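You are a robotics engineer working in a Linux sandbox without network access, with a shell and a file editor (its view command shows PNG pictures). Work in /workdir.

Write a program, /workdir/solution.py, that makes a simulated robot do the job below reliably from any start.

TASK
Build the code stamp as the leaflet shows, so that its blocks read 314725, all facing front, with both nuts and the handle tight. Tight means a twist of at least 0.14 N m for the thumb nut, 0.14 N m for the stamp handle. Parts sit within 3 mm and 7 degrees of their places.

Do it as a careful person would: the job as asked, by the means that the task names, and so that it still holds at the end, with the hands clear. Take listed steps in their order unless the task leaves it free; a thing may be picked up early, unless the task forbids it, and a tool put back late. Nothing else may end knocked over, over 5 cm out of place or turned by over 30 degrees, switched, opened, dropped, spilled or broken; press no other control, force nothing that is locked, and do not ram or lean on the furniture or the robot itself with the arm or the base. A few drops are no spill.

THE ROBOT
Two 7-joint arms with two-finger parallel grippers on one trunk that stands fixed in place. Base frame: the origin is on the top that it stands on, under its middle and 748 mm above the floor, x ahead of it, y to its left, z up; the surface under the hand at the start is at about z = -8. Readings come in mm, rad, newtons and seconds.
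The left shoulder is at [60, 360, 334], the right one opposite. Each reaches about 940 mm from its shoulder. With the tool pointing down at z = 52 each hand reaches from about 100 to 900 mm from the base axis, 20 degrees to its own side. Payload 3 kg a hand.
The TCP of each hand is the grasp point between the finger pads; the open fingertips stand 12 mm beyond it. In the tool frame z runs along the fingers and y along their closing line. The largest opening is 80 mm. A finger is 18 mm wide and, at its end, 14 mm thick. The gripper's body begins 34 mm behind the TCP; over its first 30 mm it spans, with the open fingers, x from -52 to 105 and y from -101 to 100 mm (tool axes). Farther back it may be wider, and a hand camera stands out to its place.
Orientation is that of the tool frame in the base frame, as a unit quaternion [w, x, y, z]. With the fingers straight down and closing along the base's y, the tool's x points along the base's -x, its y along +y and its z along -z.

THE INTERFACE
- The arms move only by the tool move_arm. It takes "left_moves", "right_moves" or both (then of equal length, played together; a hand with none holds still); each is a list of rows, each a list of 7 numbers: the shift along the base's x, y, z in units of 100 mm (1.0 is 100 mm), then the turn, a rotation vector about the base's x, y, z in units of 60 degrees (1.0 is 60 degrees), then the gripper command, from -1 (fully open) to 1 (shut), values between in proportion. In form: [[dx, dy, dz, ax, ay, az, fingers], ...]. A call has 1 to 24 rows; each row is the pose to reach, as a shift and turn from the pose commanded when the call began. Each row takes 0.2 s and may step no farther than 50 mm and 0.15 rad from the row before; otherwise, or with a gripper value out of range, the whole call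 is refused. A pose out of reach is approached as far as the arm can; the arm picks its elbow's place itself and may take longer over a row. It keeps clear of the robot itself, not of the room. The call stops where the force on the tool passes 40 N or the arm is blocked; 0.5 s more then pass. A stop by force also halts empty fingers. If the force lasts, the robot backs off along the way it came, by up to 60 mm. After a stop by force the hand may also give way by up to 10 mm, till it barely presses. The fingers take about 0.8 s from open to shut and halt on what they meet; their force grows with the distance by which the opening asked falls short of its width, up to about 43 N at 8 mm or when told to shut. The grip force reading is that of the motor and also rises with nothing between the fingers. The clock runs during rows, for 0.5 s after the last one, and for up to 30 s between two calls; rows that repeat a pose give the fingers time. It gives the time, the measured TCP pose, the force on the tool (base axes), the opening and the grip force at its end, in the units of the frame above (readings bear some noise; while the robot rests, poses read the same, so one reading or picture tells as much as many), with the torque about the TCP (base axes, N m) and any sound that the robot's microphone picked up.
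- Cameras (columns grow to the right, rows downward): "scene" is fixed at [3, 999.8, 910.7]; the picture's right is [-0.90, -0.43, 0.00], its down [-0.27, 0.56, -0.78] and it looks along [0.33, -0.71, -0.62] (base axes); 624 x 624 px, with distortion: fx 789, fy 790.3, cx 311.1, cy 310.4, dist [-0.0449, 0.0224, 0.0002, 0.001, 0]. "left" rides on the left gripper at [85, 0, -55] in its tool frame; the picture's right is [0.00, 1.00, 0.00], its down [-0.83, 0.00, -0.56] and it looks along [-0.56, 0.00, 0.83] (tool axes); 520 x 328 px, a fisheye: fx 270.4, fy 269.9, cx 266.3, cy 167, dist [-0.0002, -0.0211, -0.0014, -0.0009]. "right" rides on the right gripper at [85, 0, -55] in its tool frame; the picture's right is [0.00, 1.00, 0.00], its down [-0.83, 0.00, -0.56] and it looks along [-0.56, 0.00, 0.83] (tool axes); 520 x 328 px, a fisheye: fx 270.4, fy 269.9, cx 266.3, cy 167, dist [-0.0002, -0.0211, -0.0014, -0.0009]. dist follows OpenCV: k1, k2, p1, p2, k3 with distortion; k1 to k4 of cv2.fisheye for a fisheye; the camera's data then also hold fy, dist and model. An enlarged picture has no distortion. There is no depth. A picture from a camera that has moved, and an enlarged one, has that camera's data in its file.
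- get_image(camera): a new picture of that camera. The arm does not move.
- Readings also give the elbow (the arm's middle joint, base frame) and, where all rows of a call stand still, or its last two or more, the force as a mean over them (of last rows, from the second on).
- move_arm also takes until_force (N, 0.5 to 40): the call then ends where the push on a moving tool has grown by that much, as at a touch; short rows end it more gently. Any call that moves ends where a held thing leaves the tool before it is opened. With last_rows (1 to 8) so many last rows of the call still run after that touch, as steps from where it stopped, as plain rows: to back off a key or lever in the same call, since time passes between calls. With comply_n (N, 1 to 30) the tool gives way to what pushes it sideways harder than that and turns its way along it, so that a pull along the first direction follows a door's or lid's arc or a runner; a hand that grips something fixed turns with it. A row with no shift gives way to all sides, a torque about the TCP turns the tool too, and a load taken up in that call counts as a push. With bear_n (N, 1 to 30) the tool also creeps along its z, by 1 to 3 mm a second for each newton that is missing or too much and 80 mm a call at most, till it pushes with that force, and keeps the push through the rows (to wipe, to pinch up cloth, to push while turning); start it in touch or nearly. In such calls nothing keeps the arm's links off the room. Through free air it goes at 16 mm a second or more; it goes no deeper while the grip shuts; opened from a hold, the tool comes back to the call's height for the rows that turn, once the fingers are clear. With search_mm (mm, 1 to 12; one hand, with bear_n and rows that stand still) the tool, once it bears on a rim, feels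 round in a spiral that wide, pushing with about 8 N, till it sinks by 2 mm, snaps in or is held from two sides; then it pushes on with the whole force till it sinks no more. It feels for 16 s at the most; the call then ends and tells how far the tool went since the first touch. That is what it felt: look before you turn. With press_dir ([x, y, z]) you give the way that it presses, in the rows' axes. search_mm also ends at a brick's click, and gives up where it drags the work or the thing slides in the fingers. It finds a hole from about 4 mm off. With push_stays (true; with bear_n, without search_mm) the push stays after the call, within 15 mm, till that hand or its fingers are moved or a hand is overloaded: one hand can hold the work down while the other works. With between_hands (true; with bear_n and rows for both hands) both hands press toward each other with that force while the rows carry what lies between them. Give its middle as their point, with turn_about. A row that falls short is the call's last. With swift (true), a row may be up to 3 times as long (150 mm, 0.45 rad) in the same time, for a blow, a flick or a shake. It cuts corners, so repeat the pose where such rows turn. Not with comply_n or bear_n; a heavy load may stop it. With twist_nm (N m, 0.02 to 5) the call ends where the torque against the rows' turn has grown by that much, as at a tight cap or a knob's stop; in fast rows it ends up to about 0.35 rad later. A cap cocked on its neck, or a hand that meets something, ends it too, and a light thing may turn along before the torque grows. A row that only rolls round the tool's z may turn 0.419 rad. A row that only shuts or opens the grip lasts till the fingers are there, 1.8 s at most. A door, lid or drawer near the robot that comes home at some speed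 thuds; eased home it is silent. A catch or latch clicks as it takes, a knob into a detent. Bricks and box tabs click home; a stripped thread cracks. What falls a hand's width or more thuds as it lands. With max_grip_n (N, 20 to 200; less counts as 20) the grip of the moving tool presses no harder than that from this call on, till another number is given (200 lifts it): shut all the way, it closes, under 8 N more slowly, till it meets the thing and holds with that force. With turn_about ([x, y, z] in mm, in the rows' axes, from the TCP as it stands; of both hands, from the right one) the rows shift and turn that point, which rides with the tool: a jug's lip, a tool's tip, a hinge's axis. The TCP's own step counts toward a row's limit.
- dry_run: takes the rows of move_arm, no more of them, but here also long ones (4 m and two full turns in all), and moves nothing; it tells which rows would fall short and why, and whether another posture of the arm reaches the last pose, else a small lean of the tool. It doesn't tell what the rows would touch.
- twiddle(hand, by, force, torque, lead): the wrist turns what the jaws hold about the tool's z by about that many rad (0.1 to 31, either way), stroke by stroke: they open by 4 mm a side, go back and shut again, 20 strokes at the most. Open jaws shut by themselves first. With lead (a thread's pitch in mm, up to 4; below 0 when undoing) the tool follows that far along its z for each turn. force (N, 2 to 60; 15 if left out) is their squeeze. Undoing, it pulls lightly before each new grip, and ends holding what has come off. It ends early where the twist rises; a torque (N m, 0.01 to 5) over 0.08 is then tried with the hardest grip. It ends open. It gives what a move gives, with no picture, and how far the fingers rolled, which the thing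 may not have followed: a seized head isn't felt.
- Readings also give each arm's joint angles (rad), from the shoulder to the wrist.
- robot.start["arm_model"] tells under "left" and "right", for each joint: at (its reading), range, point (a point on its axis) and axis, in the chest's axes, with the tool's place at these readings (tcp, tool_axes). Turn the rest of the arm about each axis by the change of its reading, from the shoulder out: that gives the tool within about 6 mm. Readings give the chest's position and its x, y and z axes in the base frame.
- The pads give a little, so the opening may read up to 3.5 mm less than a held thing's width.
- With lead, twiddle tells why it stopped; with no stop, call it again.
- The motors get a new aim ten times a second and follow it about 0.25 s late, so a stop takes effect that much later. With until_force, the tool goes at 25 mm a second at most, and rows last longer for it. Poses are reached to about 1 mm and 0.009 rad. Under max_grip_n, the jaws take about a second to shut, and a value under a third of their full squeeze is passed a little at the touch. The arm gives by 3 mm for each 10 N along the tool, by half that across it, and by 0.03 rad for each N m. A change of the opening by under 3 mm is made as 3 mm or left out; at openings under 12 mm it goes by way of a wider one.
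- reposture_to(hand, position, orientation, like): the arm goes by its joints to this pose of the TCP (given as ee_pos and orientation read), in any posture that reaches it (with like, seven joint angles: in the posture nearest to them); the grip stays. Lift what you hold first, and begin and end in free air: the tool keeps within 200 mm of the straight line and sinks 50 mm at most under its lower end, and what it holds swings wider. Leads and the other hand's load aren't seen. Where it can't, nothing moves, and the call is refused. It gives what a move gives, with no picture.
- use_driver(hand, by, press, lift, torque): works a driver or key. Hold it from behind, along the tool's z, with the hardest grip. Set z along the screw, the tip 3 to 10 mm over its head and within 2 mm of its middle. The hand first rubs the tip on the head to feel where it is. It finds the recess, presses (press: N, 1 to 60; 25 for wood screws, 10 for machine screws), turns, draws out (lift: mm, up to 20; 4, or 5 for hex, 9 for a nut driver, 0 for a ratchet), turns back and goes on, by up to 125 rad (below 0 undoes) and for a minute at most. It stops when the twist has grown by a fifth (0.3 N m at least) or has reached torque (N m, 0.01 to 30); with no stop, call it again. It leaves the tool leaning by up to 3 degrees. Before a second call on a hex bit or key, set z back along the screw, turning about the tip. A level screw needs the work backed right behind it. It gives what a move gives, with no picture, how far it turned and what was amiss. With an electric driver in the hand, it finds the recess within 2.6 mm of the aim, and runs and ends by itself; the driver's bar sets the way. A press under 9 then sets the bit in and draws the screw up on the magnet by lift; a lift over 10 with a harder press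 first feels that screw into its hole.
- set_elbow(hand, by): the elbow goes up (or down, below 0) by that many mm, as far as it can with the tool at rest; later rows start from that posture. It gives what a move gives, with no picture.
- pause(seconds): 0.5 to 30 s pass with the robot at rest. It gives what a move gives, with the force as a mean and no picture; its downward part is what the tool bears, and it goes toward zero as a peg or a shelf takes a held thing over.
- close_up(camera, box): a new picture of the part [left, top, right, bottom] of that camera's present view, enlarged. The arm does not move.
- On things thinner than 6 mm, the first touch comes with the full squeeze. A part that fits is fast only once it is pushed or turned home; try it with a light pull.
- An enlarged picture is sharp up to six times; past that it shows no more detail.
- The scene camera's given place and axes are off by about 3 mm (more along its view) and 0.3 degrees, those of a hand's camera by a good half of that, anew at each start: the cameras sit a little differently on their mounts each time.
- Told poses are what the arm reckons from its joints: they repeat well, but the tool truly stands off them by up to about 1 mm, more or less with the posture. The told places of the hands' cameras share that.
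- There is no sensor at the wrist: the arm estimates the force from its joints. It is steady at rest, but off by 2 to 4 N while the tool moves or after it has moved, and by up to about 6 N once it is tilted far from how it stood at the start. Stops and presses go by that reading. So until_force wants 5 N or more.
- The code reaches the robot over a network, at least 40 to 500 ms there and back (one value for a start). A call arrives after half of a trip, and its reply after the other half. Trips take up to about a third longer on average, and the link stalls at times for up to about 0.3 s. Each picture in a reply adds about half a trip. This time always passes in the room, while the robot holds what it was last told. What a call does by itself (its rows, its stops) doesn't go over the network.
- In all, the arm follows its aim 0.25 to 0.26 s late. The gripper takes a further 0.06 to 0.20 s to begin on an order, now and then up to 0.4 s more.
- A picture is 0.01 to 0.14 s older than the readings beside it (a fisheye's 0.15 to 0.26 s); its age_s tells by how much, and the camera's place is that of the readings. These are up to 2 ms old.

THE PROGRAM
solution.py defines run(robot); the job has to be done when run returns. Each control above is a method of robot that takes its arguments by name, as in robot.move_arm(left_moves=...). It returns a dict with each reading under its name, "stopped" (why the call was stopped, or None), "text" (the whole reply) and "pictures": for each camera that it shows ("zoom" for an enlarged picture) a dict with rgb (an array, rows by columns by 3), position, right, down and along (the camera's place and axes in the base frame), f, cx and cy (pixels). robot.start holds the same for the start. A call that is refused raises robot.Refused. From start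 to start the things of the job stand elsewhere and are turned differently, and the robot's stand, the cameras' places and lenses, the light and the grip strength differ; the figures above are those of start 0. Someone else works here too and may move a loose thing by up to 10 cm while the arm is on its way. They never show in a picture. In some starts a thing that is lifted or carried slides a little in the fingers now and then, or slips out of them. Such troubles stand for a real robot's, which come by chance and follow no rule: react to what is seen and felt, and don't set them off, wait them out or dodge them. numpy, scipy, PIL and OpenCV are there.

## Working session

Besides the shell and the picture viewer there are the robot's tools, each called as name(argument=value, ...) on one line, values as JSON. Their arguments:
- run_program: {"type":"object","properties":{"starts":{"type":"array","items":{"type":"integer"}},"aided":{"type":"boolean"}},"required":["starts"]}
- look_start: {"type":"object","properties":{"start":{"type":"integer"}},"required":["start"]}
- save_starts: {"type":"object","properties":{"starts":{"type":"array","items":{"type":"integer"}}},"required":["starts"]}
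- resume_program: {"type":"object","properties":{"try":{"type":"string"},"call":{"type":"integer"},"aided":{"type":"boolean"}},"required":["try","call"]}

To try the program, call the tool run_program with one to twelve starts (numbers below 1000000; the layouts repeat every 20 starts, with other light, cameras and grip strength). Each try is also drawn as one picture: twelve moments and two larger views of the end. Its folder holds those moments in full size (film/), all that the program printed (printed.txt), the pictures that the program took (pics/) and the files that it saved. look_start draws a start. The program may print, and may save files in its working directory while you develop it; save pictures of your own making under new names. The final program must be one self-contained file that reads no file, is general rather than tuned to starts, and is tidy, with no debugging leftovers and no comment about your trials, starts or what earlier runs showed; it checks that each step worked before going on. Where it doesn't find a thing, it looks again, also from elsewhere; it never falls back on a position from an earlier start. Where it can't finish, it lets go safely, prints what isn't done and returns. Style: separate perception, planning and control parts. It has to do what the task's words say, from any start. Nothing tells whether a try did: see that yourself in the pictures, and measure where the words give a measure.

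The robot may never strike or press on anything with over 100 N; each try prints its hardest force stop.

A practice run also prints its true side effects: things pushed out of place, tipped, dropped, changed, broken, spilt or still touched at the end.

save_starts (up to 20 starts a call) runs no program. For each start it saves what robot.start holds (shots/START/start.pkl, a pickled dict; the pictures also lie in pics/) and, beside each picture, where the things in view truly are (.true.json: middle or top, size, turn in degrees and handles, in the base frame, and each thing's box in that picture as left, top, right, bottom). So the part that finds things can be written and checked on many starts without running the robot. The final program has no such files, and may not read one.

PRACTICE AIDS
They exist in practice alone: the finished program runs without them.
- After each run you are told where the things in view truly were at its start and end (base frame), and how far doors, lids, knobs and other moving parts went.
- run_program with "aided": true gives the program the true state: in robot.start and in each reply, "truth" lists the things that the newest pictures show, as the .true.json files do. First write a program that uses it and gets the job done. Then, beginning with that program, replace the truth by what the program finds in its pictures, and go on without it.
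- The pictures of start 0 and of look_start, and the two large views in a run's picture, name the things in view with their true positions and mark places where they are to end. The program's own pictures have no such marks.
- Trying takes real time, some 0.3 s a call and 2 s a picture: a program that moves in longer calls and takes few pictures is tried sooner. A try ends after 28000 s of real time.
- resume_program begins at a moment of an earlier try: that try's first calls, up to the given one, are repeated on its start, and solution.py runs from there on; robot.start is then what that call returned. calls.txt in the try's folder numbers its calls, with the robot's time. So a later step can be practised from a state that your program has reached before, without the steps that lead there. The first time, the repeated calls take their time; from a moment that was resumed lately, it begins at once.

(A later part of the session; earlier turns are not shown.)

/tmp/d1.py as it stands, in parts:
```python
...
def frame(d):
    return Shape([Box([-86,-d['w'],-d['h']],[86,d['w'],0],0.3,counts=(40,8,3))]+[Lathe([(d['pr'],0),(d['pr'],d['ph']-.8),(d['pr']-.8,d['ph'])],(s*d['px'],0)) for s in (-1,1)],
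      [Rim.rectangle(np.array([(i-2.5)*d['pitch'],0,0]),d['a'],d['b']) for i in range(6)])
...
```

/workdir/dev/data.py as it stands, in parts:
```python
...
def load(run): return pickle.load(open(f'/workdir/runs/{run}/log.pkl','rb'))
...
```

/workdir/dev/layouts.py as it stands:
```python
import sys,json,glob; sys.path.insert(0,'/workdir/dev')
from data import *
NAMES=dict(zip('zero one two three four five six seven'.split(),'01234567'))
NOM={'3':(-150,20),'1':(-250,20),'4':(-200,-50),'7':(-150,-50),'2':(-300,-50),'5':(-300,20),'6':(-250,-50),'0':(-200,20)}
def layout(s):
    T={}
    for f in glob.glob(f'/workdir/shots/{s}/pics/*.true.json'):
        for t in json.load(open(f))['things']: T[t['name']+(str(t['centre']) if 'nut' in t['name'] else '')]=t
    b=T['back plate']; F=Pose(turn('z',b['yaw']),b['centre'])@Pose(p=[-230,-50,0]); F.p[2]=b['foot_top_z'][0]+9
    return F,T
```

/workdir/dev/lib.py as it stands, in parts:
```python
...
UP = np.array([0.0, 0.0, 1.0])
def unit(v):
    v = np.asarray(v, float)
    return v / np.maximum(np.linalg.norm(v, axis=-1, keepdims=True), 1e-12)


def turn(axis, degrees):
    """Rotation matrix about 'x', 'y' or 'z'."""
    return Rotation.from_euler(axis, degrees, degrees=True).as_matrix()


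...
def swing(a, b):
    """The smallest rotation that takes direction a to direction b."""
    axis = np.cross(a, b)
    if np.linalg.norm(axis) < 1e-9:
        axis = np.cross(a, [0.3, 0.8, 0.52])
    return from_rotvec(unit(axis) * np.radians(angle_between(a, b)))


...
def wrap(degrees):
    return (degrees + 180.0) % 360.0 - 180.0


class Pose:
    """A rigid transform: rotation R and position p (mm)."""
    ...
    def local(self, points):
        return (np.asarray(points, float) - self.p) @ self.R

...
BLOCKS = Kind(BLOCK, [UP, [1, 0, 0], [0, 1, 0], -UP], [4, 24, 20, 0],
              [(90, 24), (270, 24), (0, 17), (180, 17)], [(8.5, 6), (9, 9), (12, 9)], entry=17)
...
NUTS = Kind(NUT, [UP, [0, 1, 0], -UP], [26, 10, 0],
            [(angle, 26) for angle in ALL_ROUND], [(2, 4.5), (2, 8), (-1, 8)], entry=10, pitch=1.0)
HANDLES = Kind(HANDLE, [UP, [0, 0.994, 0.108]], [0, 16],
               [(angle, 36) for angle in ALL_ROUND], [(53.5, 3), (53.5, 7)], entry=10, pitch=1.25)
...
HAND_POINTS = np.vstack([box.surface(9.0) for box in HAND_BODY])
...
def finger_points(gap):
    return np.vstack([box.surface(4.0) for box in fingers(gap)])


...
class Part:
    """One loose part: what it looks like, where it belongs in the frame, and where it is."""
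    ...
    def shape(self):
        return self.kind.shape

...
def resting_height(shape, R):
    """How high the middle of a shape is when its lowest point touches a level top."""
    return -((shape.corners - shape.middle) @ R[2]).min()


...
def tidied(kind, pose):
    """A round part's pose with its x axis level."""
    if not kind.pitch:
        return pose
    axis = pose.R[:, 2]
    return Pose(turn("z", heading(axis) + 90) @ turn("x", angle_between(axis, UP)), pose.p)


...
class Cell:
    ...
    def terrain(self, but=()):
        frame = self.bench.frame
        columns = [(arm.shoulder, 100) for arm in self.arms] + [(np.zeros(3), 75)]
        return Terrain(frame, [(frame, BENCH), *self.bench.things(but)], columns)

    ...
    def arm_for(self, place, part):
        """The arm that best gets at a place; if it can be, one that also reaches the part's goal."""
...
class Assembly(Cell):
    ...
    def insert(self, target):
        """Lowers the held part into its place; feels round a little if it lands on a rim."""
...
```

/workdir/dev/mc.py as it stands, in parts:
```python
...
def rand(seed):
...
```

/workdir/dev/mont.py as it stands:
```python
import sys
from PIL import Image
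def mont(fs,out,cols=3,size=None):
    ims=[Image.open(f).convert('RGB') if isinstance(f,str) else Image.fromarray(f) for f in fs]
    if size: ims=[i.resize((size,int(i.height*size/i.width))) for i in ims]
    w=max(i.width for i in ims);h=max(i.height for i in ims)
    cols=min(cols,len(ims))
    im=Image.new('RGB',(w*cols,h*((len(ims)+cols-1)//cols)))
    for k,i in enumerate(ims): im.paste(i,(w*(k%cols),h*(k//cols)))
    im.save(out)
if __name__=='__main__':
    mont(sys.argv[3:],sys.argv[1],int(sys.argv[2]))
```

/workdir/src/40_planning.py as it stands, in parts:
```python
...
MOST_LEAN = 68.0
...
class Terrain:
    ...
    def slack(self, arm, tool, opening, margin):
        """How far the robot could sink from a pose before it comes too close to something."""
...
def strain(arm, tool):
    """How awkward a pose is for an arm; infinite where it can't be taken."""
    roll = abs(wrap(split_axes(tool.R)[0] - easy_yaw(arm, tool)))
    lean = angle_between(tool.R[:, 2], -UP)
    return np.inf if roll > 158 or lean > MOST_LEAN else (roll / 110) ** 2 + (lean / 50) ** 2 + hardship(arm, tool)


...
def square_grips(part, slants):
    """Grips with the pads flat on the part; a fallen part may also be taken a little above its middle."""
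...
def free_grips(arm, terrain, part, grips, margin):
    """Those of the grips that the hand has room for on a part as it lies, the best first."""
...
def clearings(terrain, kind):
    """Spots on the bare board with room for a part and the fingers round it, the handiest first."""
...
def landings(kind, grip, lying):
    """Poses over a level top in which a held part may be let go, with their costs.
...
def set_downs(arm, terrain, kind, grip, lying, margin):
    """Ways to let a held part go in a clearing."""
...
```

```bash
cd /workdir && sed -n 346,660p src/30_perception.py
```

```text
        """The outline's worth at all shifts of up to `reach` mm."""
        mask, corner = self.picture.silhouette(self.shape, pose, self.shrink)
        pad = int(reach * self.scale)
        around = window(self.worth, corner - pad, np.array(mask.shape[::-1]) + 2 * pad, self.UNSEEN)
        return cv2.matchTemplate(around, mask, cv2.TM_CCORR) / self.scale ** 2

    def gain(self, pose):
        return self.gains(pose, 0).item()

    def share(self, pose):
        """How far the outline is painted, where it is in sight, and a ring round it isn't."""
        mask, corner = self.picture.silhouette(self.shape, pose, self.shrink)
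        pad = int(12 * self.scale)
        mask = np.pad(mask, pad)
        ring = cv2.dilate(mask, disc(pad)) - cv2.dilate(mask, disc(pad // 2))
        paint, seen = (window(image, corner - pad, mask.shape[::-1]) for image in (self.paint, self.seen))
        inside = (paint * mask).sum() / max((seen * mask).sum(), 0.4 * mask.sum(), 1)
        outside = (paint * ring).sum() / max(ring.sum(), 1)
        return float(inside * (1 - ramp(outside, 0.2, 0.7)))

    def best_ray(self, pose, reach):
        """The ray on which the part's middle covers most, if it keeps its orientation."""
        gains = self.gains(pose, reach)
        shift = np.array(np.unravel_index(gains.argmax(), gains.shape)[::-1]) - len(gains) // 2
        return self.picture.rays(self.picture.project(pose(self.shape.middle)) + shift * self.shrink)

    def blobs(self, level):
        """Places on a level where patches of the part's paint lie."""
        patches = cv2.morphologyEx(np.uint8(self.paint > 0.6), cv2.MORPH_OPEN, disc(4 * self.scale))
        _, _, stats, centres = cv2.connectedComponentsWithStats(patches)
        areas = stats[1:, cv2.CC_STAT_AREA] / self.scale ** 2
        sized = (areas > 6 * self.shape.radius) & (areas < 300 * self.shape.radius)
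        return self.picture.on_level((centres[1:][sized] + 0.5) * self.shrink, level)


def resting_orientations(kind):
    """For each face that a part can rest on, its orientations all round."""
    step = int(np.degrees(5.5 / kind.shape.radius))
    return [[turn("z", yaw) @ swing(unit(up), UP) for yaw in range(0, 1 if kind.pitch and not up[1] else 360, step)]
            for up in kind.rests]


def resting_height(shape, R):
    """How high the middle of a shape is when its lowest point touches a level top."""
    return -((shape.corners - shape.middle) @ R[2]).min()


def outline_guesses(covers, orientations, near, reach, level):
    """A pose for each orientation that best covers the paint in all pictures; the best first."""
    shape, guesses = covers[0].shape, []
    for R in orientations:
        pose = Pose(R, near - R @ shape.middle)
        normal = 1e-3 * np.outer(UP, UP)
        target = normal @ UP * (level + resting_height(shape, R))
        for cover in covers:
            ray = cover.best_ray(pose, reach)
            across = np.eye(3) - np.outer(ray, ray)
            normal, target = normal + across, target + across @ cover.picture.camera.p
        guesses.append(pose.shifted(np.linalg.solve(normal, target) - near))
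    return sorted(guesses, key=lambda guess: -sum(cover.gain(guess) for cover in covers))


def distinct(shape, poses, count):
    """The first few poses that don't fill nearly the same space."""
    kept = []
    for pose in poses:
        if len(kept) < count and all(shape.distance(other.local(pose(shape.corners))).max() > 2.5 for other in kept):
            kept.append(pose)
    return kept


def best_fit(part, covers, guesses, prior, hiders, reach=None):
    """The best of the fits from several guesses, and its quality (0 to 1)."""
    pictures = [cover.picture for cover in covers]
    reach = reach or max(2.5, part.shape.radius / 15)
    fits = [fit(part.shape, guess, pictures, prior, reach, part.paint, hiders)[:2] for guess in guesses]
    rated = [(pose, support * min(cover.share(pose) for cover in covers)) for pose, support in fits]
    return max(rated, key=lambda result: result[1])


def tidied(kind, pose):
    """A round part's pose with its x axis level."""
    if not kind.pitch:
        return pose
    axis = pose.R[:, 2]
    return Pose(turn("z", heading(axis) + 90) @ turn("x", angle_between(axis, UP)), pose.p)


def spot(part, picture, frame, hiders):
    """All poses, with their quality, in which a part may be lying in a wide picture."""
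    level = frame([0, 0, BOARD_Z])[2]
    if part.paint is None:
        return spot_by_print(picture, level, hiders)
    cover = Cover(picture, part, picture.on_level(picture.size / 2, level), hiders)
    found = []
    for near in cover.blobs(level + 14):
        if BOARD.distance(frame.local(near) * [1, 1, 0] + UP * BOARD_Z) > (1 if part.kind is PLATES else 80):
            continue
        guesses = [outline_guesses([cover], orientations, near, 0.6 * part.shape.radius,
                                   level + 10 * (part.kind is PLATES))[0]
                   for orientations in resting_orientations(part.kind)]
        fits = [best_fit(part, [cover], [guess], stiffness((4, 4, 1), (2, 2, 10)), hiders)
                for guess in guesses if cover.share(guess) > 0.6]
        fits = [(pose, quality * (1 if pose.tilt < 30 else 0.87)) for pose, quality in fits]
        found += sorted(fits, key=lambda result: -result[1])[:1]
    return [(tidied(part.kind, pose), quality) for pose, quality in found]


def spot_by_print(picture, level, hiders):
    """The white block, which has no colour to go by: the black 0 on its top."""
    centre, half = picture.on_level(picture.size / 2, level + 32), 160
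    colour, seen = picture.flatten(np.log(picture.colour + 5), Pose(p=centre), half, half, 1)
    image = colour.mean(-1)
    image[~seen | (np.ptp(colour, axis=-1) > 0.28)] = np.median(image)
    image += np.random.default_rng(0).normal(0, 0.05, image.shape).astype(np.float32)
    template = cv2.GaussianBlur(np.pad(1 - DIGITS["0"], ((1, 1), (2, 2)), constant_values=1), (0, 0), 0.6)
    score, (row, column), yaw = best_match(image, template, range(0, 360, 12))
    pose = Pose(turn("z", yaw), centre + [column + 0.5 - half, half - row - 0.5, -16])
    return [(pose, score - 0.25)] if score > 0.8 else []


def cover_round(picture, part, pose, hiders):
    """A cover for a part that is thought to be near a pose."""
    return Cover(picture, part, pose(part.shape.middle), hiders, pose(part.shape.corners)[:, 2].min() + 2)


def measure(part, pictures, sighting, level, hiders):
    """The pose of a part in close pictures from several sides, however it lies; and its quality."""
    covers = [cover_round(picture, part, sighting, hiders) for picture in pictures]
    near = sighting(part.shape.middle)
    guesses = [sighting] + [outline_guesses(covers, orientations, near, 22, level)[0]
                            for orientations in resting_orientations(part.kind)]
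    pose, quality = best_fit(part, covers, guesses, stiffness(3, 8), hiders)
    if quality < CONVINCING:
        rng = np.random.default_rng(0)
        guesses, near = [pose, *guesses], pose(part.shape.middle)
        for spread in (0.5, 0.25, 0.12, 0.05):
            tried = [from_rotvec(rng.normal(0, spread, 3) * (k > 0)) @ guess.R
                     for guess in distinct(part.shape, guesses, 5) for k in range(40)]
            guesses = outline_guesses(covers, tried, near, 12, level)
            near = guesses[0](part.shape.middle)
        other = best_fit(part, covers, distinct(part.shape, guesses, 4), stiffness(3, 10), hiders)
        if other[1] > quality + 0.04:
            pose, quality = other
    pose = tidied(part.kind, pose)
    if pose.tilt < 8:
        levelled = Pose(swing(pose.R[:, 2], UP) @ pose.R, pose.p)
        other = best_fit(part, covers, [levelled], stiffness(2, (0.02, 0.02, 3)), hiders, 1.5)
        if other[1] > quality - 0.12:
            pose, quality = other
    return tidied(part.kind, pose), quality


def remeasure(part, picture, pose, hiders):
    """The pose of a part that is thought to be within a few mm of a pose; and its quality."""
    return best_fit(part, [cover_round(picture, part, pose, hiders)], [pose], stiffness((2, 2, 1), 2), hiders, 2.5)


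def measure_on_axis(part, picture, pose, hiders):
    """The pose of a part that can only have moved up or down; and its quality."""
    guesses = [pose.raised(dz) for dz in (0, 2.5)]
    return best_fit(part, [cover_round(picture, part, pose, hiders)], guesses, stiffness((0.3, 0.3, 3), 0.3), hiders)


def measure_thread(thread, picture, frame):
    """The frame's pose that puts the end of a post or stud where it is seen; and its quality."""
    guesses = [frame.shifted([x, y, 0]) for x, y in product((0, -3, 3), repeat=2)]
    fits = [fit(thread, guess, [picture], stiffness((4, 4, 0.01), 0.001), 2)[:2] for guess in guesses]
    return max(fits, key=lambda result: result[1] - 0.02 * frame.gap_to(result[0])[0])


def measure_stamp(pictures, frame, fitted):
    """The pose of the frame with parts fitted to it, which may have slid a few cm; and its quality."""
    stamp = Shape(FRAME.drawn[:3] + [Box(part.place(solid.low), part.place(solid.high), solid.bevel, 3.0)
                                     for part in fitted for solid in part.shape.solids[:1] if not part.kind.pitch],
                  FRAME.drawn[3:], FRAME.solids[3:])
    hiders = [(part.pose, part.shape) for part in fitted if part.kind.pitch]
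    guesses = [frame @ Pose(p=[x, y, 0]) for x, y in product((0, -8, 8, -16, 16), repeat=2)]
    prior = stiffness((8, 8, 0.05), (0.02, 0.02, 4))
    return max((fit(stamp, guess, pictures, prior, 5, None, hiders)[:2] for guess in guesses), key=lambda result: result[1])


def measure_held(part, picture, held, hiders):
    """The part's pose in the tool's frame, after it may have slid between the pads."""
    tool = picture.tool
    before = tool @ held
    cover = Cover(picture, part, before(part.shape.middle), ())
    slid = [(tool @ Pose(turn("y", pitch), [x, 0, 3]) @ Pose(p=[0, 0, -3]) @ held).raised(-drop)
            for pitch in np.linspace(-1, 1, 9) * np.degrees(8 / part.shape.radius)
            for x in (-2.5, 0, 2.5) for drop in (0, 2, 4, 6, 8, 10)]
    slid.sort(key=lambda pose: -cover.gain(pose))
    straight = [before.raised(-drop) for drop in (0, 3, 6)]
    pose, quality = best_fit(part, [cover], straight, stiffness((0.5, 0.3, 3), (0.4, 0.5, 0.4), tool.R), hiders, 2)
    loose = best_fit(part, [cover], distinct(part.shape, slid, 3), stiffness((2, 0.5, 3), (1, 4, 1), tool.R), hiders, 2)
    if loose[1] > quality + 0.08:
        pose, quality = loose
    return tool.inverse() @ pose, quality


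def read_block(picture, pose):
    """The digit on top of a block, whether the pose has its front right, and how sure that is."""
    top, _ = picture.flatten(picture.colour, pose @ Pose(p=[0, 0, 16]), 7.5, 11.5, 4)
    chroma = np.ptp(top, axis=-1) + 8
    ink = 1 - chroma / cv2.morphologyEx(chroma, cv2.MORPH_CLOSE, disc(12))
    scores = {(digit, forward): cv2.matchTemplate(
        ink, cv2.resize(glyph if forward else glyph[::-1, ::-1], None, fx=4, fy=4), cv2.TM_CCOEFF_NORMED).max()
        for digit, glyph in DIGITS.items() for forward in (True, False)}
    best = max(scores, key=scores.get)
    return *best, scores[best]


def overlap(shape, pose, other):
    """Whether a shape in a pose would take up the same space as another part."""
    middle = pose(shape.middle)
    return min(other.shape.distance(other.pose.local(middle)), shape.distance(pose.local(other.middle))) < 3


class Bench:
    """What is known of the work: the frame, the parts fitted to it and sightings of the others."""

    def __init__(self, frame):
        self.frame = frame
        self.wanted, spares = kit_parts()
        self.parts = self.wanted + spares
        self.fitted = {}        # how high each fitted part stands over its place
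        self.sightings = []     # (quality, part, pose)

    @property
    def level(self):
        return self.frame([0, 0, BOARD_Z])[2]

    @property
    def loose(self):
        return [part for part in self.parts if part not in self.fitted]

    def goal(self, part):
        return self.frame @ part.place

    def things(self, but=()):
        """Poses and shapes of the frame and of the parts whose places are known."""
        known = [(part.pose, part.shape) for part in self.parts if part.pose is not None and part not in but]
        return known if FRAME in but else [(self.frame, FRAME), *known]

    def settle(self):
        """Gives each loose part its best sighting that no better one contradicts."""
        for part in self.parts:
            part.pose = self.goal(part).raised(self.fitted[part]) if part in self.fitted else None
        for quality, part, pose in sorted(self.sightings, key=lambda sighting: -sighting[0]):
            others = [other for other in self.parts if other.pose is not None and quality < CERTAIN]
            if part.pose is None and not any(overlap(part.shape, pose, other) for other in others):
                part.pose = pose

    def move_frame(self, frame):
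        self.frame = frame
        self.settle()

    def forget(self, part):
        """The part isn't where it was thought to be."""
        self.sightings = [(quality, seen, pose) for quality, seen, pose in self.sightings
                          if seen.paint is not part.paint or not overlap(seen.shape, pose, part)]
        self.settle()

    def presume(self, part, pose):
        self.sightings.insert(0, (CERTAIN, part, pose))
        self.settle()

    def pin(self, part, pose):
        """The part is known to be in this pose; if it is fitted, the frame lies to match."""
        if part in self.fitted:
            offset = pose.p - self.goal(part).p
            self.frame, self.fitted[part] = self.frame.shifted(offset * [1, 1, 0]), offset[2]
        part.pose = pose
        self.sightings = [(quality, seen, place) for quality, seen, place in self.sightings
                          if seen is not part and not overlap(seen.shape, place, part)]
        self.presume(part, pose)

    def fix(self, part, pose):
        """The part has been fitted to the frame."""
        self.fitted[part] = pose.p[2] - self.goal(part).p[2]
        self.settle()

    def doubt(self, part):
        """The part may have come out of its place."""
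        del self.fitted[part]
        self.pin(part, part.pose)

    def within(self, tile, part, pose):
        return tile.distance(self.frame.local(pose(part.shape.middle))) < 0

    def survey(self, picture, tile):
        """Adds what a wide picture shows on a tile; older sightings that it doesn't bear out fade."""
        def borne_out(part, pose):
            return part.paint and Cover(picture, part, pose.p, hiders).share(pose) > 0.6

        hiders = self.things(but=self.loose)
        old = [(min(quality, CONVINCING) * 0.7 if self.within(tile, part, pose) and not borne_out(part, pose)
                else quality, part, pose) for quality, part, pose in self.sightings if part not in self.fitted]
        new = [(quality, part, pose) for part in self.loose for pose, quality in spot(part, picture, self.frame, hiders)
               if quality > FAINT and self.within(tile, part, pose)]
        self.sightings = []
        for quality, part, pose in sorted(old + new, key=lambda sighting: -sighting[0]):
            if all(seen is not part or pose.gap_to(better)[0] > 12 for _, seen, better in self.sightings):
                self.sightings.append((quality, part, pose))
        self.settle()

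    def candidates(self, part, tile):
        """Where on a tile a part has been sighted, the likeliest place first."""
        found = [(quality + 0.2 * (pose is part.pose), pose) for quality, seen, pose in self.sightings
                 if seen is part and self.within(tile, part, pose)]
        return [pose for _, pose in sorted(found, key=lambda candidate: -candidate[0])]
```

```bash
cd /workdir && time python3 dev/mc.py '[1,12,20,4,13,14,9,15,23]'
```

```text
FAIL 1 L9 block 5 f3 [-275.  -27.] ax145 y-146 r:R6w17l0/0c86 r:R6w24l15/51c47 r:R6w24l30/30c43 r:R6w24l5/5c40 r:R6w24l5/5c40 r:R6w24l5/5c40 r:R6w24l5/5c40 10s
FAIL 12 L12 block 4 f3 [-179.   -7.] ax43 y112 r:R6w24l0/0c84 r:R6w24l20/46c47 r:R6w24l10/10c42 r:R6w24l0/0c41 r:R6w24l0/0c40 r:R6w24l0/0c40 r:R6w24l0/0c40 9s
FAIL 20 L17 block 4 f1 [-121. -101.] ax101 y-79 r:R6w24l5/5c41 r:R6w24l5/5c40 r:R6w24l5/5c40 r:R6w24l5/5c40 r:R6w24l5/5c40 r:R6w24l5/5c40 r:R6w24l5/5c40 11s
FAIL 4 L14 handle f1 [355.  -9.] ax-15 y75 l:R6w36l21/21c41 l:R6w36l21/21c41 l:R6w36l21/21c41 l:R6w36l21/21c41 l:R6w36l21/21c41 l:R6w36l21/21c41 l:R6w36l21/21c41 14s
FAIL 13 L17 right thumb nut f2 [218. -16.] ax-96 y-26 l:R6w26l50/30c48 l:R6w26l15/15c41 l:R6w26l5/5c40 l:R6w26l5/5c40 l:R6w26l5/5c40 l:R6w26l5/5c40 l:R6w26l5/5c40 19s
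FAIL 14 L3 right thumb nut f1 [86. 64.] ax-96 y-6 r:R6w26l0/0c41 r:R6w26l5/5c40 r:R6w26l5/5c40 r:R6w26l5/5c40 r:R6w26l5/5c40 r:R6w26l5/5c40 r:R6w26l5/5c40 15s
FAIL 9 L8 right thumb nut f2 [135.  14.] ax-163 y-94 l:R6w26l0/0c81 l:R6w26l0/0c82 l:R6w26l0/0c82 l:R6w26l0/0c82 l:R6w26l0/0c82 l:R6w26l0/0c82 l:R6w26l0/0c82 28s
FAIL 15 L18 back plate f0 [226. 124.] ax104 y-16 l:none r:none 1s
FAIL 23 L0 back plate f0 [215.  -4.] ax101 y-1 l:none r:none 1s
('block', 1) 0 / 1 7.0; ('block', 3) 0 / 2 7.0; ('handle', 1) 0 / 1 7.0; ('nut', 1) 0 / 1 7.0; ('nut', 2) 0 / 2 7.0; ('plate', 0) 0 / 2 2.0; 
real	1m7.823s
user	1m48.316s
sys	0m0.317s
```

```bash
cd /workdir && cat dev/layouts.py; cat dev/ptest.py; cat dev/data.py; nproc
```

```text
import sys,json,glob; sys.path.insert(0,'/workdir/dev')
from data import *
NAMES=dict(zip('zero one two three four five six seven'.split(),'01234567'))
NOM={'3':(-150,20),'1':(-250,20),'4':(-200,-50),'7':(-150,-50),'2':(-300,-50),'5':(-300,20),'6':(-250,-50),'0':(-200,20)}
def layout(s):
    T={}
    for f in glob.glob(f'/workdir/shots/{s}/pics/*.true.json'):
        for t in json.load(open(f))['things']: T[t['name']+(str(t['centre']) if 'nut' in t['name'] else '')]=t
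    b=T['back plate']; F=Pose(turn('z',b['yaw']),b['centre'])@Pose(p=[-230,-50,0]); F.p[2]=b['foot_top_z'][0]+9
    return F,T
import sys,glob,os; os.environ['OMP_NUM_THREADS']='1'; os.environ['OPENBLAS_NUM_THREADS']='1'; sys.path.insert(0,'dev')
from layouts import *
cv2.setNumThreads(1)
def truths(s):
    F,T=layout(s%20); o={}
    nuts=sorted([t for n,t in T.items() if 'nut' in n],key=lambda t:-t['centre'][1])
    for n,t in T.items():
        if n.startswith('number'): o['block '+NAMES[n.split()[1]]]=[t]
        if 'plate' in n: o['back plate']=[t]
        if 'handle' in n: o['handle']=[t]
    o['left thumb nut']=o['right thumb nut']=nuts
    return {n:[(F.local(t['centre']),wrap(t['yaw']-F.yaw)) for t in ts] for n,ts in o.items()}
def one(run):
    Lg=load(run); s=int(run.split('start')[1]); TR=truths(s); b=None
    for l in Lg[:12]:
        if l['tag']=='survey':
            b=b or Bench(None); b.frame=Pose(*l['frame']); b.survey(topic(l))
    F=b.frame
    def err(p,pose): return min([np.linalg.norm(F.local(pose(p.shape.middle))-c) for c,_ in TR.get(p.name,[])] or [-1])
    nm=lambda p:p.name[-1] if p.kind is BLOCKS else p.name[0].upper()
    o=[f"{nm(p)}:"+("MISS" if p.pose is None else f"{max(q for q,pp,P in b.sightings if P is p.pose)*100:.0f}"+(f"!e{err(p,p.pose):.0f}" if err(p,p.pose)>5 else '')) for p in b.parts]
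    o2=[]; k=12; P={p.name:p for p in b.parts}; done=set()
    while k<len(Lg)-1 and CLOSE_:
        l=Lg[k]
        if l['tag'] in('build','inspect') and Lg[k+1]['tag']==l['tag'] and Lg[k+1]['part']==l['part'] and l['part'] not in done:
            done.add(l['part']); p=P[l['part']]; pics=[topic(l),topic(Lg[k+1])]; F,parts,things=world(l); k+=1
            sight=p.pose if p.pose is not None and np.linalg.norm(p.middle-parts[p.name].middle)<20 else parts[p.name].pose
            pose,q=measure(p,pics,sight,b.level,things(p.name))
            t=f"{nm(p)}:{q*100:.0f}"+(f"!e{err(p,pose):.0f}" if err(p,pose)>3.5 else '')+(f"t{pose.tilt:.0f}" if pose.tilt>1 else '')
            if p.digit:
                d,fw,sc=max((read_block(pc,pose) for pc in pics),key=lambda r:r[2]); t+=f"r{sc*100:.0f}"
                ye=abs(wrap(pose.yaw+180*(not fw)-F.yaw-TR[p.name][0][1])) if p.name in TR else 0
                if d!=p.digit or ye>3: t+=f"!{d}y{ye:.0f}"
            o2.append(t)
        k+=1
    return f"{s} "+' '.join(o)+('\n     '+' '.join(o2) if o2 else '')
CLOSE_=int(sys.argv[1]) if len(sys.argv)>1 else 0
if __name__=='__main__':
    from multiprocessing import Pool
    runs=[r[5:] for g in sys.argv[2:] for r in sorted(glob.glob('runs/'+g))]
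    for l in Pool(2).imap(one,runs): print(l,flush=True)
import pickle,sys,numpy as np
sys.path.insert(0,'/workdir/dev')
from lib import *
from mont import mont
def topic(l):
    return Picture(dict(rgb=l['rgb'] if l['rgb'].ndim==3 else cv2.imdecode(l['rgb'],1)[...,::-1].copy(),f=l['f'],cx=l['c'][0],cy=l['c'][1]),Pose(*l['cam']),Pose(*l['tool']),l['gap'],l['white'])
def loadlog(path):
    log,tr,F=pickle.load(open(path,'rb'))
    return log,tr,Pose(*F)
np.set_printoptions(suppress=True,linewidth=160)
def overlay(p,sh,P,paint,hid=(),gain=2):
    pts,ac,found,clear,_=find_edges(p,sh,P,paint,.5,hid); px=p.project(P(pts)); im=np.uint8(np.clip(p.colour*gain,0,255))
    tol=1.3*max(.25*p.scale_at(P.p),1)
    for a,b,c in zip(px,found,clear):
        cv2.circle(im,tuple(np.int32(a*4)),6,(0,255,0) if c>0 and np.linalg.norm(a-b)<tol else (255,0,255) if c>0 else (255,0,0),-1,cv2.LINE_AA,2)
    return im
def show(P): return f"{P.p.round(2)} {Rotation.from_matrix(P.R).as_euler('xyz',degrees=True).round(2)}"
def fitshape(make,d,groups,spans=(1.5,1,.7,.5,.5,.5),sig=.5):
    "groups: [pose, pictures, paint, prior, hiders]"
    from scipy.spatial import cKDTree
    d=dict(d); keys=list(d)
    for span in spans:
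        sh=make(d); sh2=[make({**d,k:d[k]+.01}) for k in keys]; J=[];r=[];W=[];tol=[]; n=6*len(groups)
        for gi,(P,pics,paint,prior,hid) in enumerate(groups):
            for p in pics:
                X,ac,found,clear,_=find_edges(p,sh,P,paint,span,hid)
                res=lambda P,X:((p.project(P(X))-found)*ac).sum(1)
                r0=res(P,X); j=np.zeros((len(X),n+len(keys)))
                for k in range(6): j[:,6*gi+k]=(res(P.nudged(np.eye(6)[k]*1e-4),X)-r0)/1e-4
                for k,s2 in enumerate(sh2):
                    X2=s2.edges(P.local(p.camera.p))[0]; dist,ix=cKDTree(X2).query(X); j[:,n+k]=np.where(dist<.1,(res(P,X2[ix])-r0)/.01,0)
                J.append(j);r.append(r0);W.append(clear);tol.append(np.full(len(X),max(.5*span*p.scale_at(P.p),1)))
        J=np.vstack(J);r,W,tol=map(np.concatenate,(r,W,tol)); x=np.zeros(J.shape[1]); pr=np.eye(len(x))/sig**2
        for gi,g in enumerate(groups): pr[6*gi:6*gi+6,6*gi:6*gi+6]=g[3]*10
        for _ in range(8):
            w=W/(1+((r+J@x)/tol)**2)**2; x=-np.linalg.solve(J.T@(J*w[:,None])+pr,J.T@(w*r))
        for gi,g in enumerate(groups): g[0]=g[0].nudged(x[6*gi:6*gi+6])
        for k,key in enumerate(keys): d[key]+=x[n+k]
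    print({k:round(float(v),2) for k,v in d.items()},'med',np.median(np.abs(r[W>0])).round(2))
    return d
def load(run): return pickle.load(open(f'/workdir/runs/{run}/log.pkl','rb'))
def world(l):
    "Bench-like view of a log entry: frame, parts by name"
    W,S=kit_parts(); parts={p.name:p for p in W+S}
    for n,P in l['poses'].items(): parts[n].pose=Pose(*P)
    F=Pose(*l['frame'])
    things=lambda *but:[(F,FRAME)]+[(p.pose,p.shape) for p in parts.values() if p.pose is not None and p.name not in but]
    return F,parts,things
def bright(p,gain=None):
    g=gain or 130/np.median(p.grey); return np.uint8(np.clip(p.colour*g,0,255))
2
```

```bash
cd /workdir && cat > /tmp/flat.py <<'E'
import sys; sys.path.insert(0,'dev')
from lib import *
for name,kind in (('block',BLOCKS),('nut',NUTS),('handle',HANDLES)):
  for f,up in enumerate(kind.rests):
    if f==0: continue
    R=swing(unit(up),UP); P=Pose(R,UP*resting_height(kind.shape,R)-R@kind.shape.middle); P=tidied(kind,P)
    p=Part('x',kind,None,pose=P); out=[]
    for g in square_grips(p,range(-175,181,5)):
        T=P@g.tool
        if g.cost>40 or T.R[2,2]>0: continue
        fr,hr=T(finger_points(g.opening))[:,2].min(),T(HAND_POINTS)[:,2].min()
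        if fr<1 or hr<3 or 180-T.tilt>MOST_LEAN: continue
        l=sorted(landings(kind,g,P.R),key=lambda l:l[1])
        if l: 
            T2=l[0][0]@g.tool
            out.append((round(l[0][1]+g.cost,1),g.width,round((180-T.tilt)*np.sign(T.R[2,0])),round((180-T2.tilt)*np.sign(T2.R[2,0])),round(fr,1),round(hr,1),round(l[0][0].tilt)))
    out.sort(); print(name,f,[tuple(map(float,o)) for o in out[:7]])
E
python3 /tmp/flat.py; grep -n "def \|class " /tmp/src_035/40_planning.py
```

```text
block 1 [(2.0, 24.0, -25.0, 61.0, 2.0, 7.7, 4.0), (2.9, 24.0, -25.0, 63.0, 2.0, 7.7, 2.0), (3.7, 24.0, -25.0, 61.0, 5.5, 11.2, 4.0), (4.2, 24.0, 50.0, -36.0, 3.2, 4.9, 4.0), (4.7, 24.0, -25.0, 63.0, 5.5, 11.2, 2.0), (40.0, 24.0, -5.0, -5.0, 1.7, 45.0, 90.0), (40.0, 24.0, -5.0, -5.0, 1.7, 45.0, 90.0)]
block 2 [(3.0, 17.0, -25.0, 61.0, 5.5, 11.2, 4.0), (3.5, 17.0, 50.0, -36.0, 3.2, 4.9, 4.0), (3.9, 17.0, -25.0, 63.0, 5.5, 11.2, 2.0), (4.0, 17.0, -25.0, 61.0, 6.3, 12.0, 4.0), (4.5, 17.0, -30.0, 60.0, 8.4, 4.4, 0.0), (4.7, 17.0, -25.0, 61.0, 9.0, 14.7, 4.0), (5.2, 17.0, 50.0, -36.0, 6.7, 8.4, 4.0)]
block 3 [(42.6, 24.0, -20.0, 46.0, 1.1, 16.4, 114.0), (42.6, 24.0, -20.0, 46.0, 1.1, 16.4, 114.0), (43.3, 24.0, -25.0, 41.0, 1.8, 7.5, 114.0), (43.3, 24.0, -25.0, 41.0, 1.8, 7.5, 114.0), (43.3, 24.0, -15.0, 51.0, 1.8, 26.6, 114.0), (43.3, 24.0, -15.0, 51.0, 1.8, 26.6, 114.0), (43.4, 24.0, -20.0, 46.0, 2.3, 17.6, 114.0)]
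nut 1 [(1.4, 26.0, 40.0, -24.0, 1.4, 15.1, 26.0), (1.4, 26.0, 45.0, -19.0, 1.2, 9.0, 26.0), (1.8, 26.0, 50.0, -27.0, 3.4, 5.2, 13.0), (2.1, 26.0, -25.0, 39.0, 2.3, 8.0, 26.0), (2.2, 26.0, -20.0, 44.0, 2.8, 18.1, 26.0), (2.4, 26.0, -15.0, 49.0, 3.3, 28.2, 26.0), (2.4, 26.0, 40.0, -24.0, 4.1, 17.8, 26.0)]
nut 2 [(44.8, 26.0, 50.0, -30.0, 2.5, 4.3, 100.0), (44.8, 26.0, 50.0, -30.0, 2.5, 4.3, 100.0), (81.0, 26.0, 0.0, 0.0, 1.5, 47.5, 180.0), (81.0, 26.0, 0.0, 0.0, 1.5, 47.5, 180.0), (81.0, 26.0, 0.0, 0.0, 1.5, 47.5, 180.0), (81.0, 26.0, 0.0, 0.0, 1.5, 47.5, 180.0), (81.0, 26.0, 0.0, 0.0, 1.5, 47.5, 180.0)]
handle 1 [(0.2, 36.0, 49.0, -35.0, 6.0, 9.2, 0.0), (0.2, 36.0, 54.0, -30.0, 6.1, 3.3, 0.0), (0.3, 36.0, 44.0, -40.0, 6.0, 15.2, 0.0), (0.4, 36.0, 39.0, -45.0, 6.0, 21.2, 0.0), (0.6, 36.0, -29.0, 55.0, 6.5, 4.8, 0.0), (0.7, 36.0, -24.0, 60.0, 6.8, 14.9, 0.0), (0.9, 36.0, -19.0, 65.0, 7.3, 24.9, 0.0)]
7:def tool_axes(yaw, lean=0.0):
12:def split_axes(R):
19:def easy_yaw(arm, pose):
24:def sweep(arm, start, end):
39:def paced(waypoints, step):
52:def arm_points(arm, tool):
68:class Terrain:
73:    def __init__(self, frame, things, columns):
81:    def room(self, points, margin):
89:    def slack(self, arm, tool, opening, margin):
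99:def clear_of(frame, tool, load=()):
105:def routes(arm, terrain, start, end, load=()):
110:    def over_frame(pose):
127:def hardship(arm, tool):
137:def strain(arm, tool):
144:def viewpoints(arm, terrain, target, stances, skew):
160:def way_out(tool):
166:class Grip:
174:    def opening(self):
178:    def slanted(self):
183:class Transfer:
192:def free_grips(arm, terrain, part, slants, margin):
205:def final_transfers(arm, terrain, part, goal, margin):
219:def clearings(terrain, kind):
226:def set_downs(arm, terrain, kind, grip, margin):
252:def relocations(arm, terrain, part, margin):
```

```bash
cd /workdir && cat > /tmp/dbg.py <<'E'
import sys; sys.path.insert(0,'dev')
import mc; from mc import *
def solve(c,p):
    c.arm=arm=c.arm_for(p.middle,p); t=c.terrain([p])
    for m in (6,3,1):
        gs=list(free_grips(arm,t,p,square_grips(p,range(-175,181,5)),m))
        print(m,len(gs),sorted({int(round((180-(p.pose@g.tool).tilt)*np.sign((p.pose@g.tool).R[2,0]))) for g in gs}))
    pr=lambda g:g.cost+min((c for _,c in landings(p.kind,g,p.pose.R)),default=np.inf)
    for g in sorted(gs,key=pr)[:4]:
        print(round(g.cost,1),round(pr(g),1),[(round(x.cost,1)) for x in set_downs(arm,t,p.kind,g,p.pose.R,6)])
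        pose=min(landings(p.kind,g,p.pose.R),key=lambda l:l[1])[0]
    for spot in clearings(t,p.kind):
        print(t.frame.local(spot).round(),' '.join(f"{min(strain(arm,T),99):.0f}/{max(t.slack(arm,T,g.opening,6),-99):.0f}" for T in [Pose(turn('z',y),spot)@pose@g.tool for y in range(0,360,20)]))
    return True,[]
mc.solve=solve
for s in eval(sys.argv[1]): print(mc.rand(s)[1])
E
python3 /tmp/dbg.py '[4,14,20]'
```

```text
6 66 [-34, -30, -26, -22, -21, -19, -17, -16, -15, -11, -6, -1, 15, 17]
3 66 [-34, -30, -26, -22, -21, -19, -17, -16, -15, -11, -6, -1, 15, 17]
1 66 [-34, -30, -26, -22, -21, -19, -17, -16, -15, -11, -6, -1, 15, 17]
0.2 40.3 [np.float64(40.7), np.float64(40.9), np.float64(41.1), np.float64(41.2)]
0.3 40.4 [np.float64(41.0), np.float64(41.2), np.float64(41.4), np.float64(41.4)]
0.4 40.4 [np.float64(40.8), np.float64(41.0), np.float64(41.2), np.float64(41.2)]
1.0 41.0 [np.float64(41.1), np.float64(41.5), np.float64(41.7), np.float64(41.7)]
[-45.  75. -19.] 1/-20 1/-13 2/-15 2/-9 99/-9 99/-4 2/-4 1/1 1/7 1/7 0/7 0/-1 0/-7 0/-9 0/4 0/-2 0/-17 0/-20
[  0.  75. -19.] 1/-13 1/-12 2/-20 2/-20 99/-4 99/-2 2/-4 1/-9 1/-4 1/7 0/7 0/-6 0/-9 0/-4 0/-4 0/-5 0/-20 1/-20
[ 45.  75. -19.] 1/-15 1/-20 2/-20 99/-4 99/1 99/-9 2/-9 1/-4 1/7 1/7 0/7 0/4 0/-4 0/-4 0/-6 0/-9 0/-15 1/-15
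[-45. -75. -19.] 1/7 2/7 2/4 99/-4 99/-4 2/-6 1/-9 1/-15 1/-15 0/-15 0/-20 0/-20 0/-4 0/1 0/-9 0/-9 0/-4 1/7
[ 90.  75. -19.] 1/-20 1/-17 2/6 99/-0 99/-9 99/-6 2/-6 1/-5 1/7 1/7 0/7 0/-5 0/-6 0/-9 0/-9 0/-5 0/-5 1/-20
[ -0. -75. -19.] 1/7 2/7 2/-7 99/-9 99/-4 2/-4 1/-5 1/-20 1/-20 0/-13 0/-12 0/-20 0/-20 0/-4 0/-2 0/-4 0/-9 1/-4
[ 45. -75. -19.] 1/7 2/7 2/-1 99/-7 99/-9 2/4 1/-2 1/-17 1/-20 0/-20 0/-13 0/-15 0/-9 0/-9 0/-4 0/-4 1/1 1/7
[ 90. -75. -19.] 1/7 2/7 2/7 99/-6 99/-6 2/-9 1/-9 1/6 1/6 0/-18 0/-20 0/-18 0/-5 0/7 0/-9 0/-7 1/-6 1/-4
4 L14 handle f1 [355.  -9.] ax-15 y75  2s
6 139 [-25, -21, -20, -18, -16, -15, -10, -5, 0, 5, 10, 15, 16, 18, 20, 21, 25, 30]
3 151 [-25, -21, -20, -18, -16, -15, -10, -5, 0, 5, 10, 15, 16, 18, 20, 21, 25, 30]
1 162 [-25, -21, -20, -18, -16, -15, -10, -5, 0, 5, 10, 15, 16, 18, 20, 21, 25, 30]
1.4 3.5 [np.float64(5.2)]
1.3 3.6 [np.float64(5.5)]
2.3 4.0 [np.float64(6.0)]
2.4 4.1 [np.float64(5.7)]
[ 45.  75. -19.] 1/-99 1/-99 1/-52 1/-13 1/-23 1/-13 1/-30 1/-30 1/-30 1/-37 1/-37 2/-27 2/-23 99/-18 99/1 2/-56 2/-99 1/-99
[ 90.  75. -19.] 1/-99 1/-99 1/-52 1/-13 1/-13 1/-23 1/-27 1/-37 1/-37 1/-37 1/-16 3/-23 3/-3 99/2 3/1 2/-56 2/-99 1/-99
[  0.  75. -19.] 1/-99 1/-99 1/-52 1/-28 1/-13 1/-18 1/-27 1/-28 1/-37 1/-37 1/-28 2/-27 2/-18 99/-13 99/-23 2/-56 2/-99 1/-99
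[-45.  75. -19.] 1/-99 1/-99 1/-52 1/-13 1/-28 1/-28 1/-42 1/-42 1/-42 1/-42 1/-30 2/-30 2/-13 99/-23 99/-13 2/-56 2/-99 2/-99
[ 45. -75. -19.] 1/-30 1/-30 1/-30 1/-13 1/-23 1/-13 1/-8 1/2 1/-99 1/-99 1/-99 3/-99 6/2 6/-23 99/-16 3/-27 2/-37 2/-37
[ 90. -75. -19.] 1/-37 1/-37 1/-27 1/-23 1/-13 1/-16 1/-8 1/-99 1/-99 1/-99 4/-99 99/-99 99/2 99/2 99/-8 3/-23 2/-16 2/-37
[ -0. -75. -19.] 1/-37 1/-28 1/-27 1/-18 1/-14 1/-28 2/-13 2/2 1/2 1/-99 1/-99 1/-99 2/-23 3/-13 99/-18 3/-27 2/-28 2/-37
[135. -75. -19.] 1/0 1/-27 1/-27 1/0 1/-13 1/-23 1/-8 1/-99 1/-99 4/-99 99/-99 99/2 99/2 99/2 99/2 7/-3 2/-23 2/-13
14 L3 right thumb nut f1 [86. 64.] ax-96 y-6  5s
6 105 [-25, -20, -15, -10, -5, 0, 5, 10, 15, 20, 25]
3 108 [-25, -20, -15, -10, -5, 0, 5, 10, 15, 20, 25, 30]
1 108 [-25, -20, -15, -10, -5, 0, 5, 10, 15, 20, 25, 30]
3.6 4.6 [np.float64(45.8), np.float64(45.9), np.float64(45.9), np.float64(46.0)]
4.6 5.6 [np.float64(46.8), np.float64(46.9), np.float64(46.9), np.float64(47.0)]
0.5 40.5 [np.float64(40.6), np.float64(40.7), np.float64(40.8), np.float64(41.0)]
0.5 40.5 [np.float64(42.1), np.float64(42.2), np.float64(42.2), np.float64(42.2)]
[  0.  75. -19.] 1/2 0/2 0/-6 0/-6 0/2 0/2 0/-6 0/-7 0/2 1/2 1/2 1/-6 2/-7 99/2 99/2 2/2 2/-7 1/-7
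[ 45.  75. -19.] 1/2 0/-0 0/-0 0/2 0/2 0/-6 0/-6 0/2 0/2 1/2 1/2 1/2 2/2 99/2 99/2 2/-6 1/-7 1/2
[-45.  75. -19.] 1/-0 1/2 0/2 0/-6 0/-7 0/2 0/2 0/2 0/2 1/2 1/2 1/2 2/-7 99/-6 99/-6 99/2 2/2 1/-0
[ 90.  75. -19.] 1/-0 0/2 0/2 0/-6 0/-7 0/-6 0/2 0/2 0/2 1/2 1/2 2/2 2/2 99/-6 99/-6 2/2 1/2 1/-0
[-90.  75. -19.] 1/2 1/-0 0/2 0/2 0/-7 0/-6 0/-6 0/2 0/2 1/2 1/2 1/2 2/2 99/2 99/-6 99/-6 2/-7 1/2
[  0. -75. -19.] 1/2 1/2 0/-6 0/-6 0/2 0/2 0/2 0/-7 0/-7 0/2 1/2 1/-6 1/-7 2/2 99/2 99/-6 2/-7 1/2
[ 45. -75. -19.] 1/2 1/2 0/2 0/-6 0/-7 0/-6 0/2 0/2 0/-0 0/-0 1/2 1/2 2/-7 2/-6 99/2 99/2 2/2 1/2
[-45. -75. -19.] 1/2 1/2 0/2 0/2 0/2 0/2 0/-6 0/-7 0/2 0/2 1/-0 1/-0 1/2 2/2 99/-6 99/-6 2/2 1/2
20 L17 block 4 f1 [-121. -101.] ax101 y-79  1s
```

save_starts(starts=[1000,1001,1002,1003,1004,1005,1006,1007,1008,1009,1010,1011,1012,1013,1014,1015,1016,1017,1018,1019])

```text
shots/1000: start.pkl, pics/000_scene.true.json, pics/000_right.true.json, pics/000_left.true.json
shots/1001: start.pkl, pics/000_scene.true.json, pics/000_right.true.json, pics/000_left.true.json
shots/1002: start.pkl, pics/000_scene.true.json, pics/000_right.true.json, pics/000_left.true.json
shots/1003: start.pkl, pics/000_scene.true.json, pics/000_right.true.json, pics/000_left.true.json
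shots/1004: start.pkl, pics/000_scene.true.json, pics/000_right.true.json, pics/000_left.true.json
shots/1005: start.pkl, pics/000_scene.true.json, pics/000_right.true.json, pics/000_left.true.json
shots/1006: start.pkl, pics/000_scene.true.json, pics/000_right.true.json, pics/000_left.true.json
shots/1007: start.pkl, pics/000_scene.true.json, pics/000_right.true.json, pics/000_left.true.json
shots/1008: start.pkl, pics/000_scene.true.json, pics/000_right.true.json, pics/000_left.true.json
shots/1009: start.pkl, pics/000_scene.true.json, pics/000_right.true.json, pics/000_left.true.json
shots/1010: start.pkl, pics/000_scene.true.json, pics/000_right.true.json, pics/000_left.true.json
shots/1011: start.pkl, pics/000_scene.true.json, pics/000_right.true.json, pics/000_left.true.json
shots/1012: start.pkl, pics/000_scene.true.json, pics/000_right.true.json, pics/000_left.true.json
shots/1013: start.pkl, pics/000_scene.true.json, pics/000_right.true.json, pics/000_left.true.json
shots/1014: start.pkl, pics/000_scene.true.json, pics/000_right.true.json, pics/000_left.true.json
shots/1015: start.pkl, pics/000_scene.true.json, pics/000_right.true.json, pics/000_left.true.json
shots/1016: start.pkl, pics/000_scene.true.json, pics/000_right.true.json, pics/000_left.true.json
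shots/1017: start.pkl, pics/000_scene.true.json, pics/000_right.true.json, pics/000_left.true.json
shots/1018: start.pkl, pics/000_scene.true.json, pics/000_right.true.json, pics/000_left.true.json
shots/1019: start.pkl, pics/000_scene.true.json, pics/000_right.true.json, pics/000_left.true.json
```

save_starts(starts=[1020,1021,1022,1023,1024,1025,1026,1027,1028,1029,1030,1031,1032,1033,1034,1035,1036,1037,1038,1039])

```text
shots/1020: start.pkl, pics/000_scene.true.json, pics/000_right.true.json, pics/000_left.true.json
shots/1021: start.pkl, pics/000_scene.true.json, pics/000_right.true.json, pics/000_left.true.json
shots/1022: start.pkl, pics/000_scene.true.json, pics/000_right.true.json, pics/000_left.true.json
shots/1023: start.pkl, pics/000_scene.true.json, pics/000_right.true.json, pics/000_left.true.json
shots/1024: start.pkl, pics/000_scene.true.json, pics/000_right.true.json, pics/000_left.true.json
shots/1025: start.pkl, pics/000_scene.true.json, pics/000_right.true.json, pics/000_left.true.json
shots/1026: start.pkl, pics/000_scene.true.json, pics/000_right.true.json, pics/000_left.true.json
shots/1027: start.pkl, pics/000_scene.true.json, pics/000_right.true.json, pics/000_left.true.json
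shots/1028: start.pkl, pics/000_scene.true.json, pics/000_right.true.json, pics/000_left.true.json
shots/1029: start.pkl, pics/000_scene.true.json, pics/000_right.true.json, pics/000_left.true.json
shots/1030: start.pkl, pics/000_scene.true.json, pics/000_right.true.json, pics/000_left.true.json
shots/1031: start.pkl, pics/000_scene.true.json, pics/000_right.true.json, pics/000_left.true.json
shots/1032: start.pkl, pics/000_scene.true.json, pics/000_right.true.json, pics/000_left.true.json
shots/1033: start.pkl, pics/000_scene.true.json, pics/000_right.true.json, pics/000_left.true.json
shots/1034: start.pkl, pics/000_scene.true.json, pics/000_right.true.json, pics/000_left.true.json
shots/1035: start.pkl, pics/000_scene.true.json, pics/000_right.true.json, pics/000_left.true.json
shots/1036: start.pkl, pics/000_scene.true.json, pics/000_right.true.json, pics/000_left.true.json
shots/1037: start.pkl, pics/000_scene.true.json, pics/000_right.true.json, pics/000_left.true.json
shots/1038: start.pkl, pics/000_scene.true.json, pics/000_right.true.json, pics/000_left.true.json
shots/1039: start.pkl, pics/000_scene.true.json, pics/000_right.true.json, pics/000_left.true.json
```

```bash
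cd /workdir && python3 -c "
import json
print(json.dumps(json.load(open('shots/1000/pics/000_scene.true.json'))['things'][:3])[:900])"
cat > dev/odd.py <<'E'
import sys; sys.path.insert(0,'dev')
from layouts import *
for s in eval(sys.argv[1]):
    F,T=layout(s); o=[]
    for n,t in T.items():
        c=F.local(t['centre']); y=wrap(t['yaw']-F.yaw); h=t['foot_top_z'][1]-t['foot_top_z'][0]
        if n.startswith('number'):
            d=NAMES[n.split()[1]]
            if np.linalg.norm(c[:2]-NOM[d])>3 or abs(y)>3 or abs(h-32)>2: o.append(f"b{d}{c.round()} y{y:.0f} h{h:.0f}")
        elif 'nut' in n:
            if min(np.linalg.norm(c[:2]-q) for q in ((160,-42),(220,-42)))>3 or abs(h-15)>2: o.append(f"nut{c.round()} h{h:.0f}")
        elif 'handle' in n:
            if np.linalg.norm(c[:2]-(295,-42))>3 or h<60: o.append(f"handle{c.round()} y{y:.0f} h{h:.0f}")
    print(s,F.p.round(),round(F.yaw),'; '.join(o))
E
python3 dev/odd.py '[*range(20),*range(1000,1040)]'
```

```text
[{"name": "number one block", "centre": [394.0, 313.0, 20.0], "size": [17.0, 24.0, 32.0], "yaw": -101.0, "tilt": 0, "foot_top_z": [4.0, 36.0], "box": [259, 429, 279, 454]}, {"name": "number two block", "centre": [336.0, 376.0, 20.0], "size": [17.0, 24.0, 32.0], "yaw": -101.0, "tilt": 0, "foot_top_z": [4.0, 36.0], "box": [276, 476, 297, 502]}, {"name": "number three block", "centre": [374.0, 215.0, 20.0], "size": [17.0, 24.0, 32.0], "yaw": -101.0, "tilt": 0, "foot_top_z": [4.0, 36.0], "box": [300, 387, 318, 411]}]Traceback (most recent call last):
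  File "/workdir/dev/odd.py", line 6, in <module>
    c=F.local(t['centre']); y=wrap(t['yaw']-F.yaw); h=t['foot_top_z'][1]-t['foot_top_z'][0]
                                   ~^^^^^^^
KeyError: 'yaw'
```

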